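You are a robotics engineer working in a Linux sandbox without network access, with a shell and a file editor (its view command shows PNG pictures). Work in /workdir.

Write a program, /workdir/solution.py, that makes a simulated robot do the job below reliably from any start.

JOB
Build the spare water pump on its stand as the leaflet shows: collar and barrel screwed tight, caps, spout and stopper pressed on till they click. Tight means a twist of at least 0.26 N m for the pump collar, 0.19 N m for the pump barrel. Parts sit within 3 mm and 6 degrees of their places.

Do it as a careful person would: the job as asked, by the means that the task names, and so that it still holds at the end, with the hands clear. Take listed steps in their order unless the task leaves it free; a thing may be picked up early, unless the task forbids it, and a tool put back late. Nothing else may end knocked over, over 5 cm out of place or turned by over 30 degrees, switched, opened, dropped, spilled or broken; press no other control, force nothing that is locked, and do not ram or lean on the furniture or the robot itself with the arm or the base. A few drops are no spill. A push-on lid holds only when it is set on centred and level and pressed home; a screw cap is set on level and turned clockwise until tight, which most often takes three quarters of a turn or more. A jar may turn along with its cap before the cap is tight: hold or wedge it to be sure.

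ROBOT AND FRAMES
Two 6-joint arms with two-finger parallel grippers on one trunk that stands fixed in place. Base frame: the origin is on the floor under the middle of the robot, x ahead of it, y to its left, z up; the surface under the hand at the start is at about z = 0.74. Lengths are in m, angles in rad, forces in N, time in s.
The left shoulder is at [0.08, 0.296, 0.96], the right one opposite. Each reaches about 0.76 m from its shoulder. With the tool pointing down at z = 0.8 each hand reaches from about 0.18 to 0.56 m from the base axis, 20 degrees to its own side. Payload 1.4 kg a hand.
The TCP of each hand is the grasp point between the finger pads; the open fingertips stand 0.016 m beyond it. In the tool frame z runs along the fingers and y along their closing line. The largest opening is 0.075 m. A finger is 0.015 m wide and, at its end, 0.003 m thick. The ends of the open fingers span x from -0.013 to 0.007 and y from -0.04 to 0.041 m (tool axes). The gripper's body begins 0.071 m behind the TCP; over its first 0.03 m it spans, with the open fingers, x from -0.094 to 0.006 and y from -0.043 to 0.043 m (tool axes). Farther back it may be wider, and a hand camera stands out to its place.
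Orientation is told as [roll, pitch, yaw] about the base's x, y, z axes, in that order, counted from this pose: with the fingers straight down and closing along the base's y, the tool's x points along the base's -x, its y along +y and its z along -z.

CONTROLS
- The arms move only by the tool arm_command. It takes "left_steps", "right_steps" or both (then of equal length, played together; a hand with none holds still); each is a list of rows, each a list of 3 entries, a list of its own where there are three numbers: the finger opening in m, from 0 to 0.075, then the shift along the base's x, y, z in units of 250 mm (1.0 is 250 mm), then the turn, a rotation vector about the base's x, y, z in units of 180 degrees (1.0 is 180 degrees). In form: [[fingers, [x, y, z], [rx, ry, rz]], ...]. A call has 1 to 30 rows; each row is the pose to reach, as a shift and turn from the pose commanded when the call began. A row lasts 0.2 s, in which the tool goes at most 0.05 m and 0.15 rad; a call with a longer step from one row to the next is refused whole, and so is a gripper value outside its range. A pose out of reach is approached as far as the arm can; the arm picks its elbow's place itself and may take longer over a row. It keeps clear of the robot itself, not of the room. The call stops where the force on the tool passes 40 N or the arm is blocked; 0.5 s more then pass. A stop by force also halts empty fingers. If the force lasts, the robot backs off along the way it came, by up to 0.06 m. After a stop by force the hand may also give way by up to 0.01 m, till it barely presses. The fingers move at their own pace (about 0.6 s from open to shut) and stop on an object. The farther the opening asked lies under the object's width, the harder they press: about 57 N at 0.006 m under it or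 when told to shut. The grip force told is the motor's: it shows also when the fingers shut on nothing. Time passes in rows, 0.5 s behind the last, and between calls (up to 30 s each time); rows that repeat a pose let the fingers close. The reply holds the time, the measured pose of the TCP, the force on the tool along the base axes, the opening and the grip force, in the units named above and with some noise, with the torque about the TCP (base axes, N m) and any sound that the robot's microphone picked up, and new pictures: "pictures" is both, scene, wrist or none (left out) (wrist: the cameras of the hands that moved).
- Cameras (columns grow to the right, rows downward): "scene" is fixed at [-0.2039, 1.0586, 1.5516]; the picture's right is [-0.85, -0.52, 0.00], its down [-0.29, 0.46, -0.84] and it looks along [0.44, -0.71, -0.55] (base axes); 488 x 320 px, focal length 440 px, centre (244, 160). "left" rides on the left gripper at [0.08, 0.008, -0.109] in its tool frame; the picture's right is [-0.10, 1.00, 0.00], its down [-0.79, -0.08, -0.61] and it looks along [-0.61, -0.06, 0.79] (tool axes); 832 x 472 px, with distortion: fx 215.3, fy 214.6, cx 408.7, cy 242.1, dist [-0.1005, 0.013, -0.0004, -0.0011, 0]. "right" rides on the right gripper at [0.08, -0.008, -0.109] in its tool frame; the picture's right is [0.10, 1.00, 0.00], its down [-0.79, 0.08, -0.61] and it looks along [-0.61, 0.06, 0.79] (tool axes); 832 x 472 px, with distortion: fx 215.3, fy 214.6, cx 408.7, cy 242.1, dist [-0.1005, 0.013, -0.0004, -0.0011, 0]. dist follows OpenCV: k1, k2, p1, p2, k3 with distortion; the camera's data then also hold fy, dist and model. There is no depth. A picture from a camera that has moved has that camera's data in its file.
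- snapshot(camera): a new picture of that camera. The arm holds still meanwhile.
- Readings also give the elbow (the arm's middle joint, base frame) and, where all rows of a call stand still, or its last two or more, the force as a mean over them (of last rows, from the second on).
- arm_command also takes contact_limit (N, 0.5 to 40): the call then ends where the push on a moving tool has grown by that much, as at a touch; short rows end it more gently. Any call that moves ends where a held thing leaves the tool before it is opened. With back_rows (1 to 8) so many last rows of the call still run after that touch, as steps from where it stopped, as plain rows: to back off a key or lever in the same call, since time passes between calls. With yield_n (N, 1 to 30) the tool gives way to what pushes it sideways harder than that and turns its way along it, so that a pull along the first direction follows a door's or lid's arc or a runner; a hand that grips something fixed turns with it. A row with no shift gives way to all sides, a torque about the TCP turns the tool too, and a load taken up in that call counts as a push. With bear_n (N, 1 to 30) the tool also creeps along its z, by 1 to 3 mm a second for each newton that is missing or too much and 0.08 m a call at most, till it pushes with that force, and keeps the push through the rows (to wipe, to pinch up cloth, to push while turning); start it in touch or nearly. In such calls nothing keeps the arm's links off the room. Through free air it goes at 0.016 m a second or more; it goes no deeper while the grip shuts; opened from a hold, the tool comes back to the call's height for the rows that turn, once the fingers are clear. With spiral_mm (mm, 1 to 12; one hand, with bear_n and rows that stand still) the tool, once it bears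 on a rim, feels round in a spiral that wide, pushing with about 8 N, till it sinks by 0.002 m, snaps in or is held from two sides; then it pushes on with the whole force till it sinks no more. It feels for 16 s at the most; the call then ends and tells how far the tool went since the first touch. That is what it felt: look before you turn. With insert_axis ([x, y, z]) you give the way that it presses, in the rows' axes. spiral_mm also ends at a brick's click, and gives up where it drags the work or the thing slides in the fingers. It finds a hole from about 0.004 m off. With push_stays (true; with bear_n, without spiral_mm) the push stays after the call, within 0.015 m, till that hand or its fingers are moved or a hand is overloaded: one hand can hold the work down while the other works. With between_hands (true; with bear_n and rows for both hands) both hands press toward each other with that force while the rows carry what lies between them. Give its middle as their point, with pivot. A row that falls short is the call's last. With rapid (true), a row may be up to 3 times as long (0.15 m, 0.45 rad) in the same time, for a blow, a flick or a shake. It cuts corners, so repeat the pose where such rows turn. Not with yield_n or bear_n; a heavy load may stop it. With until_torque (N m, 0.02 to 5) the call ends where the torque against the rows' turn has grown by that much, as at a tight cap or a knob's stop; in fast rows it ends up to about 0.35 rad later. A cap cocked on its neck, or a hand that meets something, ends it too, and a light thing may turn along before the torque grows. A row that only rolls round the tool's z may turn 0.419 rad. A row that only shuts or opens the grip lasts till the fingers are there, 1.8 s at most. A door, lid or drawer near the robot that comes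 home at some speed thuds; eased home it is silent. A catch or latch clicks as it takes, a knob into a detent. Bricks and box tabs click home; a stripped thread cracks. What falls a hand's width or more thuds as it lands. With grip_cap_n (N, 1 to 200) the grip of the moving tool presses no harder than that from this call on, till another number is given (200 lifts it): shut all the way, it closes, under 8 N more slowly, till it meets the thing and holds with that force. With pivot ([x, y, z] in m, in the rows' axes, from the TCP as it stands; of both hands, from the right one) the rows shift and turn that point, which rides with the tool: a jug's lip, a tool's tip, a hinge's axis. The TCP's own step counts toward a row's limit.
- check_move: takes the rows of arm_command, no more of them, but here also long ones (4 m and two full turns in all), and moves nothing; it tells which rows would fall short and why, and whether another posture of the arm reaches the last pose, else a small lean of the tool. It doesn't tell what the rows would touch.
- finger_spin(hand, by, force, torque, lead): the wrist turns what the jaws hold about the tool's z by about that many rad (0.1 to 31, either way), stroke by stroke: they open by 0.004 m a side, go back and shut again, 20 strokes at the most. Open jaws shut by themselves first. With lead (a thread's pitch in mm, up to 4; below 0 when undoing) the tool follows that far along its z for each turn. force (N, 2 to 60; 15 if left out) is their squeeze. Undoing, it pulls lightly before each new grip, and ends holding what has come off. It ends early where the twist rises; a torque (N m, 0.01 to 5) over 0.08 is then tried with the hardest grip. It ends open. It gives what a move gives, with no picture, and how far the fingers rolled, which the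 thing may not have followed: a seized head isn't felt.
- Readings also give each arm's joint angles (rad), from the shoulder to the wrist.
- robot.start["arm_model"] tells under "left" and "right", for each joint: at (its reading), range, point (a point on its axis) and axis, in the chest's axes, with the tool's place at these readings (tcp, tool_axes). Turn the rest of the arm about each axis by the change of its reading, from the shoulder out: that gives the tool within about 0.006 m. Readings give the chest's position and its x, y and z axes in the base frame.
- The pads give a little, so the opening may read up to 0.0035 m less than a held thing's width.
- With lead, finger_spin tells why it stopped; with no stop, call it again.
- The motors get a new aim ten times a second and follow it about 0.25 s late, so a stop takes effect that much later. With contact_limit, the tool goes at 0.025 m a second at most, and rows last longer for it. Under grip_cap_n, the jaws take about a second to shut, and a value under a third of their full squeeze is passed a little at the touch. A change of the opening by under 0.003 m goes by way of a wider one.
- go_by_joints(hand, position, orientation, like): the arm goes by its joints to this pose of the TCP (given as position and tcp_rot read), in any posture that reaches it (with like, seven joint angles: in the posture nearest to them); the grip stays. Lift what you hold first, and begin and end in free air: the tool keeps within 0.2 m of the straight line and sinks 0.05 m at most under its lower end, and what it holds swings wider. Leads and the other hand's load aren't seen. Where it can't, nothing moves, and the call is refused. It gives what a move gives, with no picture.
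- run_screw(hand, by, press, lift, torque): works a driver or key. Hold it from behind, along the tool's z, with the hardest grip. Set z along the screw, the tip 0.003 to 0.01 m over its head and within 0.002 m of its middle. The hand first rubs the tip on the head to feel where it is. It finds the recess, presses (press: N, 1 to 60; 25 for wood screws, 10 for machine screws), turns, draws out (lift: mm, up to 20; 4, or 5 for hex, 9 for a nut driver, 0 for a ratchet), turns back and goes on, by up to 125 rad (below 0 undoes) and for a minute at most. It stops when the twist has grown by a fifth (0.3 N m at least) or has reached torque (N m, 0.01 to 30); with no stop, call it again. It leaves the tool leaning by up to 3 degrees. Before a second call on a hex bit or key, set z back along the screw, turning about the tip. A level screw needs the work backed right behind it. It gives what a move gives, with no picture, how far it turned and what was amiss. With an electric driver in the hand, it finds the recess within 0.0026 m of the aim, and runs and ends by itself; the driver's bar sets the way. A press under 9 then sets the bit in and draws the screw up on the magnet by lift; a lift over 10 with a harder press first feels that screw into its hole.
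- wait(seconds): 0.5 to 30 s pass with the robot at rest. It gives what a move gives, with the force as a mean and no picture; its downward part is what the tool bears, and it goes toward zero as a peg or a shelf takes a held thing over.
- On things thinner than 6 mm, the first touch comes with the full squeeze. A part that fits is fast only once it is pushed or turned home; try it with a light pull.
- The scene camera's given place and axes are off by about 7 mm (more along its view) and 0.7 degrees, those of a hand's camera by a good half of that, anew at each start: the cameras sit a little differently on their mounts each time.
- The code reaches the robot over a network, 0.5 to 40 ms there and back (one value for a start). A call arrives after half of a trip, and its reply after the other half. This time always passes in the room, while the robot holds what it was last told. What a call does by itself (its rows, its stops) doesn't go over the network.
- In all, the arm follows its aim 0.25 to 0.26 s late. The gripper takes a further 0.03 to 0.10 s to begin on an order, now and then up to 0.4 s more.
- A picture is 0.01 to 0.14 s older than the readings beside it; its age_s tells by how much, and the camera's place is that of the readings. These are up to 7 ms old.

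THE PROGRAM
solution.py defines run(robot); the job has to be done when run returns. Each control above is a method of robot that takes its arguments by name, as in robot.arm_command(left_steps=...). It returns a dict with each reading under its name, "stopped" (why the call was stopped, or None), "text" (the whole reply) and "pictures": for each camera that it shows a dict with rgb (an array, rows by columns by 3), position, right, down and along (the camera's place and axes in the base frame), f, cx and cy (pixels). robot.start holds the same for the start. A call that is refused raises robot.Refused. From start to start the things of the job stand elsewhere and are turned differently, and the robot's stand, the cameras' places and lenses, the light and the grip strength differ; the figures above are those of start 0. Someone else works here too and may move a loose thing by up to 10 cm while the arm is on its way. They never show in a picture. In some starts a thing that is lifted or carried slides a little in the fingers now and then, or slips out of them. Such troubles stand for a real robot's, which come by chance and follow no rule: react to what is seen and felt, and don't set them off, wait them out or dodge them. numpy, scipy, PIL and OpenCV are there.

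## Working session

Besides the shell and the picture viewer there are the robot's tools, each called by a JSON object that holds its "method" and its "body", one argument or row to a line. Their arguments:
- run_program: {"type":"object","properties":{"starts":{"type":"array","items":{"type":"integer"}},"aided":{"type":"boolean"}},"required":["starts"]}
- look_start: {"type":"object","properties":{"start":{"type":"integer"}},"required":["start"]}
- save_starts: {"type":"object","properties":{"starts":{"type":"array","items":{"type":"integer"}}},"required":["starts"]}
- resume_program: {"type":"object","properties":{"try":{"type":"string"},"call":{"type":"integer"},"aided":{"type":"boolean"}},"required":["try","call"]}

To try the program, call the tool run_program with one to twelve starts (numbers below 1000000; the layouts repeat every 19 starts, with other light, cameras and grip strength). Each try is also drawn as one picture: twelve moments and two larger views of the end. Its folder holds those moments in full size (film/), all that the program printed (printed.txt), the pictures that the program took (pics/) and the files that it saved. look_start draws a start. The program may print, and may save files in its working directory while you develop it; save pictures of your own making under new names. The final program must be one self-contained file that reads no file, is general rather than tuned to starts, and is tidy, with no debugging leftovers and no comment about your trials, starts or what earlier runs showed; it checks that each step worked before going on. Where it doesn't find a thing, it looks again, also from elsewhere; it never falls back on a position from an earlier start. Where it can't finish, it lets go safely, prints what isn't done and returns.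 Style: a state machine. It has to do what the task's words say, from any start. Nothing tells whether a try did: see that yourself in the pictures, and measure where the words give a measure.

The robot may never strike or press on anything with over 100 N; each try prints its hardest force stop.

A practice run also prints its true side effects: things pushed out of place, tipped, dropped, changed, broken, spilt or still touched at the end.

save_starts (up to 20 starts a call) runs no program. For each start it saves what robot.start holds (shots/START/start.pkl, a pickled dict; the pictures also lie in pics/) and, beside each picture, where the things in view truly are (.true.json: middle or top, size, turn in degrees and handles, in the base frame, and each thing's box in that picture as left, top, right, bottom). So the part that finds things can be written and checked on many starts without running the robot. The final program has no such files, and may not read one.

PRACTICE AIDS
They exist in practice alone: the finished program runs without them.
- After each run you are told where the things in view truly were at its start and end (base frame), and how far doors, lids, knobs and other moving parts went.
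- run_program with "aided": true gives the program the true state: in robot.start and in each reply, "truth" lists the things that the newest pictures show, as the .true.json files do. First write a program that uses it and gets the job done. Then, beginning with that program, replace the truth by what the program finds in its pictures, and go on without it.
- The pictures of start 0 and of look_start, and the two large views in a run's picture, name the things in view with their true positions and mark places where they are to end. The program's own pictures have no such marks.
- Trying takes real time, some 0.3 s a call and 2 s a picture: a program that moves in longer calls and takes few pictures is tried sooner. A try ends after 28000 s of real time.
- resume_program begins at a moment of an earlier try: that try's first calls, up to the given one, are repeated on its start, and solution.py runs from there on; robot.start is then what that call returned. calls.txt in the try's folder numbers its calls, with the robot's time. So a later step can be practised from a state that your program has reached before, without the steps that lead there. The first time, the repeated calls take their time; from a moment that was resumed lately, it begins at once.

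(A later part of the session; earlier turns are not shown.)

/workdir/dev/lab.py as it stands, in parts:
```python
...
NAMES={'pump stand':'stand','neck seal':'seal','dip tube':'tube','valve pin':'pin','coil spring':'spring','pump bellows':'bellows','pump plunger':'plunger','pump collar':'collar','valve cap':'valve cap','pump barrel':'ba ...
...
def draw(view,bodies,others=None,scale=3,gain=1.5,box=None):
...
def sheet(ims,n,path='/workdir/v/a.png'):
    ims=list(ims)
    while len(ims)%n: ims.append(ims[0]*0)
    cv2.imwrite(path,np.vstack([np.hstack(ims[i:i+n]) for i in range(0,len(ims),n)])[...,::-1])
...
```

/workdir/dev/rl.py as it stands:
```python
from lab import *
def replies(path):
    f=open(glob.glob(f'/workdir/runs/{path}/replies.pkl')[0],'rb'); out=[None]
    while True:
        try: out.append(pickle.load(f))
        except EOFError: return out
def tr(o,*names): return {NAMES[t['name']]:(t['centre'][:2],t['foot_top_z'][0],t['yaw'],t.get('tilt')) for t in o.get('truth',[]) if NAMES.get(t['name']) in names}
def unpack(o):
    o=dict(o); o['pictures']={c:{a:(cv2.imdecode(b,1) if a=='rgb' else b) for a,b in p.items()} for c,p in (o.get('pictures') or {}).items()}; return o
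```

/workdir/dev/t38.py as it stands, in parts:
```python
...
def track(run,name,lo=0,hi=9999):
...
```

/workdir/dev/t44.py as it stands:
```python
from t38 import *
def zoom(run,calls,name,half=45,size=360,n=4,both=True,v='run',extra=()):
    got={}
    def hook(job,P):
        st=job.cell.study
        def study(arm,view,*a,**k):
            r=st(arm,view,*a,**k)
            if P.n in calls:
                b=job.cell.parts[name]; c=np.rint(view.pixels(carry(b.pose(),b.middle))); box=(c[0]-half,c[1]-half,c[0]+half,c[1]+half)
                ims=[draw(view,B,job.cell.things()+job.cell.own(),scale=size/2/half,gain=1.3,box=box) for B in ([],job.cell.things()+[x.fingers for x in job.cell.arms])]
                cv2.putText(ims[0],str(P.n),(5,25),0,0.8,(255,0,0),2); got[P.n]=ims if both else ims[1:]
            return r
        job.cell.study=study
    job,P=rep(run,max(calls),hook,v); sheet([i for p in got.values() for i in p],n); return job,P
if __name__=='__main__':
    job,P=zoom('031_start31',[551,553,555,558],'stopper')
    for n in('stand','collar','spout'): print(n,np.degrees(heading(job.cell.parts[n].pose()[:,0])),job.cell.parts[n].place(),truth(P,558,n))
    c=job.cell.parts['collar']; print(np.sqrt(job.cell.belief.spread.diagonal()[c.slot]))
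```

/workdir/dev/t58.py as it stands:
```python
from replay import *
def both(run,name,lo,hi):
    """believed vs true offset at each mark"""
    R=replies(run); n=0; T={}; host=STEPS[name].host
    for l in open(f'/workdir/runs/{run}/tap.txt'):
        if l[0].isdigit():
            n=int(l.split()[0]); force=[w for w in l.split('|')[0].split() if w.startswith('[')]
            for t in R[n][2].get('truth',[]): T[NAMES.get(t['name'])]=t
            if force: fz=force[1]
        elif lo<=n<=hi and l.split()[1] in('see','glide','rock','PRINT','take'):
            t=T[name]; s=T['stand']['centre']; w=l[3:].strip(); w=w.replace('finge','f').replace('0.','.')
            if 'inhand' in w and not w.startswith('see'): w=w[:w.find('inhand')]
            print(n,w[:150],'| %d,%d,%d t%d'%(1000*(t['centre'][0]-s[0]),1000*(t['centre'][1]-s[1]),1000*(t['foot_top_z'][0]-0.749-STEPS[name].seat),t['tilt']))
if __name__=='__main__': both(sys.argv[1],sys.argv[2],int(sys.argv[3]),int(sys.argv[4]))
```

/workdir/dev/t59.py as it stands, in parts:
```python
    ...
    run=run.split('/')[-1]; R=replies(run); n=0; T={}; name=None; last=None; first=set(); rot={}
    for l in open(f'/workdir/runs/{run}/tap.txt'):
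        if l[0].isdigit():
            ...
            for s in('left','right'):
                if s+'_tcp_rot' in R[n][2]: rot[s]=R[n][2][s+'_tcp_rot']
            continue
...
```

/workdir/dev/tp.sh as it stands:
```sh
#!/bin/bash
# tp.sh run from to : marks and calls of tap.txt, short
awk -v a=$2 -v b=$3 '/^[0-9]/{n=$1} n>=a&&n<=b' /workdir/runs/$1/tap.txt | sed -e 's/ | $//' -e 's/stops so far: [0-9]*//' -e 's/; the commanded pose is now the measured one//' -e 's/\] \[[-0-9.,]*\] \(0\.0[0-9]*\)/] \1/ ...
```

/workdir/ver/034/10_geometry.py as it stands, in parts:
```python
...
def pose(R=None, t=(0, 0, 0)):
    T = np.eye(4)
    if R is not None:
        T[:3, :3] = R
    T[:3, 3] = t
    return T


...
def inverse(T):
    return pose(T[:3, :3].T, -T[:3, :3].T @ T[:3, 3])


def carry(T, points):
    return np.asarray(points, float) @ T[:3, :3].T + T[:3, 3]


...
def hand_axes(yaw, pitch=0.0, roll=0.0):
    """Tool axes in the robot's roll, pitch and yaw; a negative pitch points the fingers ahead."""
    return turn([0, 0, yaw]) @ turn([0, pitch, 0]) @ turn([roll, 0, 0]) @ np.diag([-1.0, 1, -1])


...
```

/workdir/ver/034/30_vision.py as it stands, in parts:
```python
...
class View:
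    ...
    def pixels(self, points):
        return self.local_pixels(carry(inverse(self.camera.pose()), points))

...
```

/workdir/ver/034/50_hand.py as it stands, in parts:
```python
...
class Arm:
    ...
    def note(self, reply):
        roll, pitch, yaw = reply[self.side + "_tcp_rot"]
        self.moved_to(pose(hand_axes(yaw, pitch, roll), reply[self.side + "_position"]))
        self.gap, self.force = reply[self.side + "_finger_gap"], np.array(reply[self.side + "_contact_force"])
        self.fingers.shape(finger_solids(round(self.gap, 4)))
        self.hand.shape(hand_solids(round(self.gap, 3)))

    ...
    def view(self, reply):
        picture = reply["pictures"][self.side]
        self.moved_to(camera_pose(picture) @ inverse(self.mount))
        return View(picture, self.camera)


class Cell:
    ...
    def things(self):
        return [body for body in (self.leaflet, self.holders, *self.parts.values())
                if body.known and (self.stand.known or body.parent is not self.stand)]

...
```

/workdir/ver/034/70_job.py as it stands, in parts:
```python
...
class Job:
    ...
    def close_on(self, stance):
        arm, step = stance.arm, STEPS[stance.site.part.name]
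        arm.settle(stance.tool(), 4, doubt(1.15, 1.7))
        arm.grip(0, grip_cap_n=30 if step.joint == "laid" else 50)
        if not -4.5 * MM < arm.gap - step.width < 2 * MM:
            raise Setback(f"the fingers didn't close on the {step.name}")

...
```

```bash
cd /workdir/dev; python t58.py 034_start47 spring 326 372; echo;  python t58.py 034_start47 bellows 372 404;  cat /tmp/du1.txt /tmp/du2.txt
```

```text
331 see l f .46 holde .17 sprin .45 stand .52 spout .36 push  .52 barre .66  inhand(-.2,-.1,12.1) p1.1 | -127,64,-67 t1
333 see l f .86 colla .85 holde .36 stand .25 valve .48 sprin .37 spout .78  seat(3.1,1.9,49.6) t.2 inhand(.9,.0,14.9) p1.8 | 6,1,43 t5
335 see r f .73 colla .62 stand .45 valve .45 sprin .05  seat(3.6,1.6,49.3) t.2 inhand(.9,.0,14.9) p1.8 | 6,0,43 t5
338 see r f .70 colla .62 stand .50 valve .47 sprin .16  seat(2.2,-.6,3.9) t.4 inhand(.9,.0,14.9) p1.8 | 4,-2,23 t5
339 see l f .86 colla .85 holde .35 stand .25 valve .45 sprin .34 spout .68  seat(1.6,-.7,3.9) t.2 inhand(1.0,.1,14.9) p11.2 | 4,-2,23 t5
343 see r f .71 colla .61 stand .47 valve .48 sprin .20  seat(-.7,.6,31.4) t.1 inhand(1.0,.1,14.9) p11.2 | 1,-1,24 t6
344 see l f .87 colla .88 holde .40 stand .27 valve .47 sprin .37 spout .69  seat(-1.4,.6,31.8) t.2 inhand(1.1,.1,14.8) p11.2 | 1,-1,24 t6
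348 see r f .60 colla .59 stand .46 valve .40 sprin .22  seat(-.1,.2,27.5) t.2 inhand(1.0,.1,14.9) p11.3 | 2,-1,20 t6
349 see l f .85 colla .86 holde .42 stand .27 valve .41 sprin .36 spout .70  seat(-.5,.4,28.0) t.2 inhand(1.1,.1,14.8) p11.3 | 2,-1,20 t6
353 glide  seat(-.5,.7,21.3) t.1  | 2,-1,14 t6
354 glide  seat(-1.0,-.1,12.4) t.2  | 1,-2,5 t6
355 glide  seat(-.6,1.0,5.4) t.1  | 2,-1,-1 t5
356 glide  seat(-.0,-.1,5.0) t.8  | 2,-1,-1 t5
357 rock  seat(.6,1.0,5.1) t.9  | 3,-1,-1 t4
361 see l f .82 colla .84 holde .38 stand .25 valve .46 sprin .52 spout .69  seat(.5,-.2,-.9) t1.5 | 0,-1,0 t0
362 see r f .72 colla .59 stand .48 sprin .31  seat(.0,-.1,-.3) t1.2 | 0,-1,0 t0
362 PRINT The spring is in place. | 0,-1,0 t0
364 take bello:L36 open 18 cost .6 | 0,-1,0 t0
366 see l f .73 barre .84 plung .75 bello .77 | 0,-1,0 t0

374 see l f .73 barre .83 plung .76 bello .38  inhand(-4.4,-.1,9.4) p37.3 | -70,-390,-71 t1
376 see l f .91 holde .10 stand .45 colla .76 bello .35 sprin .39 spout .70  seat(-2.5,-3.4,56.5) t2.5 inhand(-8.6,-.0,6.5) p38.1 | -5,-3,50 t0
378 see r f .90 stand .48 colla .59 bello .26 sprin .42  seat(-1.8,-3.2,56.1) t2.5 inhand(-8.6,-.0,6.5) p38.1 | -5,-3,50 t0
381 see r f .92 stand .49 colla .60 bello .32 sprin .43  seat(-1.9,-.4,37.6) t.8 inhand(-8.2,.0,5.7) p38.7 | -4,0,30 t2
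382 see l f .92 holde .04 stand .43 colla .71 bello .28 sprin .35 spout .55  seat(-2.8,-.4,37.7) t1.2 inhand(-8.2,.0,5.5) p39.2 | -4,0,30 t2
386 see r f .92 stand .47 colla .59 bello .34 sprin .46  seat(-1.1,.3,36.0) t.2 inhand(-8.1,.0,5.3) p39.1 | -3,0,26 t3
387 see l f .93 holde .14 stand .45 colla .71 bello .35 sprin .33 spout .54  seat(-2.2,-.1,35.7) t.4 inhand(-8.1,.0,5.2) p39.2 | -3,0,26 t3
391 see r f .92 stand .45 colla .60 bello .24 sprin .46  seat(-.3,.7,37.2) t.1 inhand(-8.1,.0,5.2) p39.2 | -2,1,28 t4
392 see l f .93 holde .07 stand .43 colla .71 bello .38 sprin .39 spout .55  seat(-1.0,.8,37.1) t.2 inhand(-8.1,.0,5.0) p39.0 | -2,1,28 t4
396 glide  seat(.1,.2,28.1) t.3  | -2,0,19 t4
397 glide  seat(-.4,-.5,19.4) t.2  | -2,0,10 t4
398 glide  seat(-.0,.0,12.0) t.6  | -2,0,2 t4
399 glide  seat(.6,.1,8.0) t.8  | -1,0,0 t4
400 glide  seat(1.1,-.9,7.5) t.9  | -1,0,0 t4
401 rock  seat(1.7,.7,7.8) t1.0  | 0,0,0 t4
402 rock  seat(1.2,-.5,7.7) t.9  | 0,0,0 t4
403 rock  seat(1.2,-.8,7.7) t1.0  | -1,-1,0 t3
404 rock  seat(1.9,.6,7.7) t1.0  | 0,-1,0 t3
404 PRINT Setback: the bellows doesn't go in. | 0,-1,0 t3
034_start41 180 845
```

```bash
cd /workdir/dev; cat > t60.py <<'EOF'
from replay import *
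def slides(run,verbose=False):
    R=replies(run); n=0; held=None; out=[]; rd={}
    for l in open(f'/workdir/runs/{run}/tap.txt'):
        if not l[0].isdigit():
            w=l.split()
            if w[1]=='take': name=[k for k in STEPS if k[:5].strip()==l[8:].split(':')[0].strip()][0]; side='left' if ':L' in l else 'right'; held=None; want=True; seq=[]; out.append((name,l[8:].split(':')[1].split()[0],seq))
            continue
        n=int(l.split()[0]); kw=R[n][1]; o=R[n][2]
        if not out or side+'_steps' not in kw: continue
        if 'grip_cap_n' in kw and want: held=True; want=False
        elif held and kw[side+'_steps'][0][0]>0: held=False
        if held:
            t=[t for t in o.get('truth',[]) if NAMES.get(t['name'])==name]
            if t:
                r,p,y=o[side+'_tcp_rot']; T=pose(hand_axes(y,p,r),o[side+'_position']); c=carry(inverse(T),t[0]['centre'])*1000
                seq.append((n,c,t[0]['tilt'],o[side+'_finger_gap']))
    return out
if __name__=='__main__':
  for run in sys.argv[1:]:
    for name,h,seq in slides(run):
        if not seq: continue
        s=''; last=None
        for n,c,t,g in seq:
            if last is None or np.linalg.norm(c-last[0])>2.2 or abs(t-last[1])>2: s+=' %d:(%.0f,%.0f,%.0f)t%d g%.1f'%(n,*c,t,g*1000); last=(c,t)
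        print(name,h,s)
EOF
python t60.py 034_start47
```

```text
stand L0  24:(1,2,45)t0 g47.9 25:(-1,2,46)t0 g47.9 26:(1,4,46)t4 g47.9 27:(4,2,45)t3 g47.9
seal L24  37:(5,-1,18)t0 g45.6 40:(4,3,19)t1 g45.6
collar L12  69:(1,-6,6)t0 g55.6 72:(1,2,5)t1 g55.6
tube L36  166:(43,5,25)t0 g0.2
tube L44  178:(90,-30,14)t85 g0.0
tube L-50  208:(-31,1,41)t85 g20.0 211:(-35,-2,35)t2 g20.0 213:(-38,-3,37)t3 g19.4 214:(-40,-4,34)t6 g19.4
tube L12  224:(9,4,51)t3 g19.7 227:(10,1,52)t3 g19.5 231:(9,4,52)t0 g19.5 251:(8,1,52)t2 g19.5
pin L12  267:(3,1,18)t3 g12.1
valve cap L12  293:(3,1,16)t0 g25.9 296:(3,3,16)t1 g25.9
spring L12  329:(3,1,22)t1 g32.0 332:(3,3,32)t5 g31.6 351:(3,1,32)t6 g31.6 352:(3,3,32)t6 g31.6
bellows L36  372:(11,7,22)t0 g39.1 375:(8,1,19)t0 g39.1 379:(6,0,19)t3 g39.1 400:(7,3,18)t4 g39.1 404:(7,0,19)t3 g39.1 421:(7,3,19)t1 g39.1 425:(8,1,19)t1 g39.1 454:(13,8,19)t3 g39.1 458:(14,5,19)t2 g39.1
bellows L24  467:(12,6,23)t0 g39.0 470:(8,0,21)t1 g39.0 485:(7,2,21)t1 g39.0 486:(7,0,21)t1 g39.0
plunger R52  506:(4,-1,10)t0 g32.4 509:(5,4,16)t1 g32.4 517:(6,7,17)t1 g32.4 531:(5,4,15)t1 g32.4
barrel L36  544:(15,6,24)t0 g53.7 547:(21,0,33)t3 g53.0 555:(21,1,33)t0 g53.0
push cap L12  639:(1,5,11)t0 g41.6 642:(0,0,11)t1 g41.6 657:(1,2,9)t3 g41.6
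spout L24  673:(35,7,8)t0 g8.7 676:(37,1,4)t1 g8.7
stopper L12  701:(4,5,19)t1 g11.9 704:(3,0,18)t1 g11.9
stopper L12  729:(3,3,18)t0 g12.1
```

```bash
cd /workdir/dev; ./tp.sh 034_start47 156 186 150; python - <<'EOF'
from t44 import *
track('034_start47','tube',0,210)
zoom('034_start47',[34,161,172,331,333,366,374,376],'tube',half=42) if 0 else None
got=[]
def z(run,spec,half=48,size=300):
    got={}
    def hook(job,P):
        st=job.cell.study
        def study(arm,view,*a,**k):
            r=st(arm,view,*a,**k)
            if P.n in spec:
                b=job.cell.parts[spec[P.n]]; c=np.rint(view.pixels(carry(b.pose(),b.middle))); box=(c[0]-half,c[1]-half,c[0]+half,c[1]+half)
                ims=[draw(view,B,job.cell.things()+job.cell.own(),scale=size/2/half,gain=1.3,box=box) for B in ([],job.cell.things()+[x.fingers for x in job.cell.arms])]
                cv2.putText(ims[0],str(P.n),(5,25),0,0.8,(255,0,0),2); got[P.n]=ims
            return r
        job.cell.study=study
    rep(run,max(spec),hook); sheet([i for p in got.values() for i in p],4)
z('034_start47',{161:'tube',162:'tube',160:'tube',172:'tube',173:'tube',333:'spring',335:'spring',366:'bellows',374:'bellows',376:'bellows',378:'bellows'})
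EOF
```

```text
156 left_=1 [0.4884,0.1983,0.8483] [6.0,-0.7,0.2] 0.0555
157 left_=3 [0.488,0.1982,0.848] [-0.3,-0.2,0.0] 0.0747
158 left_=9 [0.4883,0.1977,0.8765] [-1.4,0.1,-1.1] 0.0747
## STATE check collar
## see l finge 0.44 holde 0.40 stand 0.24 colla 0.87 barre 0.79 sprin 0.73 plung 0.71  seat(-0.3,0.2,-0.1) t0.6
## PRINT The collar is in place.
160 left_=15 [0.2871,0.4587,1.0242] [1.5,-0.4,1.7] 0.0747
## STATE pick tube
## take tube:L36 open 18 cost 0.6
161 left_=12 [0.608,0.5069,0.8715] [-2.0,-0.5,0.1] 0.0392
## see l finge 0.93 tube 0.37 
163 left_=13 [0.6094,0.5051,0.861] [1.7,1.2,0.5] 0.0392
## settle (-2.3,1.4,-5.1) lag (0.7,0.1,4.7)
164 left_=17 [0.6121,0.5036,0.8412] [1.2,0.5,0.8] 0.0392
165 left_=13 [0.612,0.5029,0.8364] [-1.6,-0.9,0.0] 0.0392
## settle (0.2,-0.7,-0.2) lag (0.5,0.4,1.5)
166 left_=3 grip_=30 [0.6121,0.5032,0.8367] [-0.1,0.7,-0.4] 0.0002
## PRINT Setback: the fingers didn't close on the tube.
## STATE recover tube
167 left_=1 [0.6121,0.5032,0.8367] [-0.6,0.3,-1.0] 0.0002
168 left_=3 [0.6121,0.5033,0.8367] [-1.7,-1.5,-0.6] 0.0142
169 left_=8 [0.6099,0.5028,0.8583] [2.4,0.9,-1.0] 0.0142
170 left_=14 [0.295,0.4615,1.0219] [1.6,1.2,1.0] 0.0142
## STATE pick tube
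## take tube:L44 open 18 cost 0.8
171 left_=12 [0.6073,0.5035,0.8699] [-0.8,-1.0,-0.7] 0.0388
## see l finge 0.96 tube 0.47 
173 left_=13 [0.6092,0.5033,0.8613] [0.1,-0.3,-0.3] 0.0388
## settle (-0.4,-0.5,-3.4) lag (0.6,0.6,3.6)
174 left_=17 [0.6101,0.5038,0.8389] [0.5,0.6,-0.1] 0.0388
175 left_=13 [0.6091,0.5036,0.8333] [-1.6,-0.8,-0.2] 0.0388
176 left_=13 [0.6088,0.5023,0.8323] [-3.4,-1.0,-0.9] 0.0388
177 left_=13 [0.6098,0.5037,0.834] [1.3,-0.6,-0.2] 0.0388
## settle (-0.0,-0.1,-1.3) lag (1.0,1.6,3.9)
178 left_=3 grip_=30 [0.6093,0.5032,0.8339] [-0.6,-0.1,-0.8] 0.0
## PRINT Setback: the fingers didn't close on the tube.
## STATE recover tube
179 left_=1 [0.6093,0.5033,0.8341] [0.5,0.5,-0.4] 0.0
180 left_=3 [0.6091,0.5036,0.834] [0.5,1.1,-0.5] 0.0141
181 left_=9 [0.6073,0.5033,0.8612] [-1.8,-0.1,-0.7] 0.0141
182 left_=14 [0.2962,0.463,1.022] [1.6,0.9,0.4] 0.0141
## STATE pick tube
## take tube:L52 open 18 cost 0.9
183 left_=13 [0.6032,0.5061,0.8722] [-3.7,-1.0,1.0] 0.0388
## PRINT Setback: operands could not be broadcast together with shapes (4,1) (222,99) .
## STATE recover tube
## STATE search tube
185 left_=12 [0.2963,0.4603,1.0218] [1.5,0.8,1.4] 0.0388
186 right=9 [0.3108,-0.2447,0.9729] [1.0,-0.5,1.3] 0.0744
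1 [0.592, 0.503, 0.791] [0.749, 0.833] 90.0 0
178 [0.565, 0.46, 0.76] [0.738, 0.782] 140.0 85
209 [0.561, 0.46, 0.792] [0.769, 0.814] 139.0 85
The tube was not at its place; found it again.
The seal is in place.
The collar is in place.
Setback: the fingers didn't close on the tube.
Setback: the fingers didn't close on the tube.
Setback: operands could not be broadcast together with shapes (4,1) (222,99) .
The tube is in place.
The pin is in place.
The valve cap is in place.
The spring is in place.
```

View /workdir/v/a.png

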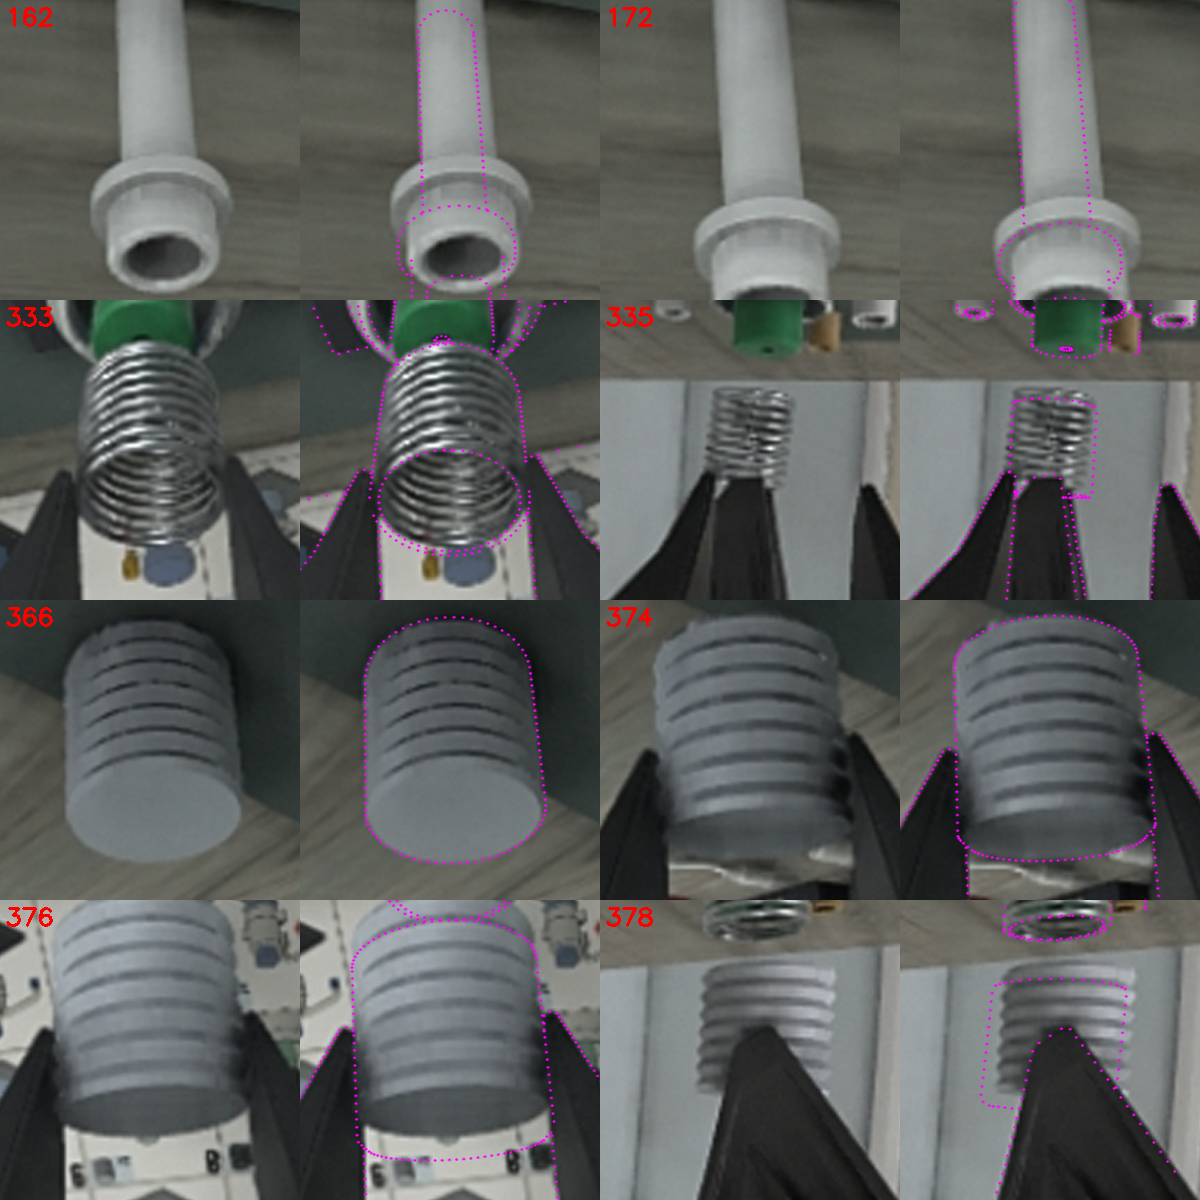

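```bash
cd /workdir/dev; ./tp.sh 034_start47 714 719 140; echo; ./tp.sh 034_start52 184 191 120; echo; ./tp.sh 034_start41 189 205 120; python - <<'EOF'
from t38 import *
track('034_start41','pin',0,215); track('034_start52','tube',0,200)
EOF
cat /tmp/du1.txt /tmp/du2.txt
```

```text
714 left_=13 [0.5231,0.1925,0.8901] [-2.1,0.3,-0.7] 0.0119
## settle (-0.7,-0.2,-1.2) lag (0.9,0.0,0.6)
715 left_=9 [0.5242,0.1921,0.8819] [-7.2,1.1,-1.2] 0.0119
## glide  seat(0.5,-0.5,1.5) t0.2 inhand(-0.3,0.0,10.2) p12.1
716 left_=8 [0.5249,0.1931,0.8817] [7.5,-3.0,5.7] 0.0119
## glide  seat(1.3,0.5,1.3) t0.5 inhand(-0.3,0.0,10.2) p12.1
717 left_=6 [0.5243,0.1927,0.881] [1.3,0.0,4.0] 0.0119 | heard: snap
## glide  seat(0.8,0.1,0.6) t0.7 inhand(-0.3,0.0,10.2) p12.1
718 left_=1 [0.5246,0.1925,0.8812] [5.3,-1.0,7.1] 0.0118 | heard: pop
719 left_=3 [0.5233,0.1931,0.8815] [-3.8,0.6,-0.4] 0.032

184 right=30 [0.3461,-0.4201,0.9999] [2.1,-1.3,-0.1] 0.075
185 right=8 [0.2927,-0.4627,1.0201] [3.0,-0.8,1.7] 0.075
## STATE pick tube
## take tube:L36 open 18 cost 0.6
186 left_=9 [0.4321,0.4042,0.882] [-0.2,0.7,1.2] 0.0391
## see l finge 0.94 sprin 0.23 valve 0.49 tube 0.88 pin 0.86 
188 left_=13 [0.431,0.404,0.8764] [0.5,-0.5,0.8] 0.0391
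## settle (0.0,-0.0,3.4) lag (1.1,-1.1,3.1)
189 left_=18 [0.4317,0.4038,0.8452] [0.3,0.6,0.2] 0.0391
190 left_=13 [0.4303,0.4042,0.8426] [0.0,0.6,0.1] 0.0391
## settle (0.0,-0.0,-0.5) lag (0.5,-1.0,2.2)
191 left_=3 grip_=30 [0.4304,0.4035,0.843] [-0.4,-0.2,0.4] 0.0253
## PRINT Setback: the fingers didn't close on the tube.
## STATE recover tube

189 right=20 [0.2915,-0.4584,1.0194] [-0.4,0.7,-1.3] 0.03
## STATE pick pin
## take pin:R12 open 18 cost 0.1
190 right=18 [0.3944,-0.0949,0.8119] [-0.4,-1.2,1.0] 0.0306
## PRINT The pin was not at its place; found it again.
## PRINT Setback: the pin has moved.
## STATE recover pin
192 right=18 [0.2951,-0.4618,1.0185] [1.3,-0.6,1.2] 0.0306
## STATE pick pin
## take pin:R80 open 8 cost 3.3
193 right=30 [0.37,-0.1579,0.8506] [2.1,0.8,1.9] 0.0207
194 right=10 [0.317,-0.0725,0.8055] [-0.5,-1.2,1.8] 0.0207
## PRINT The pin was not at its place; found it again.
## PRINT Setback: the pin has moved.
## STATE recover pin
196 right=30 [0.3639,-0.3515,0.9526] [1.7,0.5,-1.0] 0.0207
197 right=15 [0.2915,-0.4615,1.0142] [0.1,0.4,-1.1] 0.0207
## STATE pick pin
## take pin:L12 open 18 cost 0.1
198 left_=26 [0.2877,-0.0955,0.817] [-0.9,3.0,0.2] 0.0307
## see l finge 0.69 pin 0.33 stand 0.33 bello 0.79 push  0.35 
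200 left_=13 [0.2887,-0.0997,0.8096] [-1.0,1.9,-0.7] 0.0307
## settle (-0.1,0.5,1.5) lag (0.7,-0.3,2.6)
201 left_=18 [0.289,-0.1019,0.7807] [-0.2,-1.7,0.1] 0.0307
202 left_=13 [0.2882,-0.1001,0.7765] [1.1,-1.4,0.0] 0.0307
## settle (-0.4,0.5,-0.7) lag (0.7,0.1,0.5)
203 left_=3 grip_=30 [0.2882,-0.0984,0.7791] [1.7,-2.4,1.2] 0.0121
204 left_=8 [0.2886,-0.0988,0.7828] [-0.1,-1.6,0.9] 0.0 | stopped in row 3 (left hand): the held thing left the tool
## PRINT Setback: the pin slipped out of the fingers.
## STATE recover pin
205 left_=1 [0.289,-0.0985,0.7827] [0.1,0.7,0.6] 0.0
1 [0.391, -0.097, 0.758] [0.749, 0.767] 81.0 0
190 [0.323, -0.078, 0.756] [0.747, 0.765] 55.0 90
191 [0.321, -0.08, 0.756] [0.748, 0.764] 56.0 90
192 [0.289, -0.097, 0.756] [0.748, 0.763] -112.0 90
203 [0.29, -0.097, 0.755] [0.747, 0.764] -133.0 90
204 [0.292, -0.097, 0.755] [0.747, 0.763] -139.0 90
1 [0.436, 0.404, 0.791] [0.749, 0.833] -63.0 0
191 [0.436, 0.403, 0.791] [0.749, 0.833] -63.0 1
193 [0.436, 0.404, 0.791] [0.749, 0.833] -63.0 0
034_start41 180 845
034_start47 173 756
034_start39 136 585
034_start40 130 553
```

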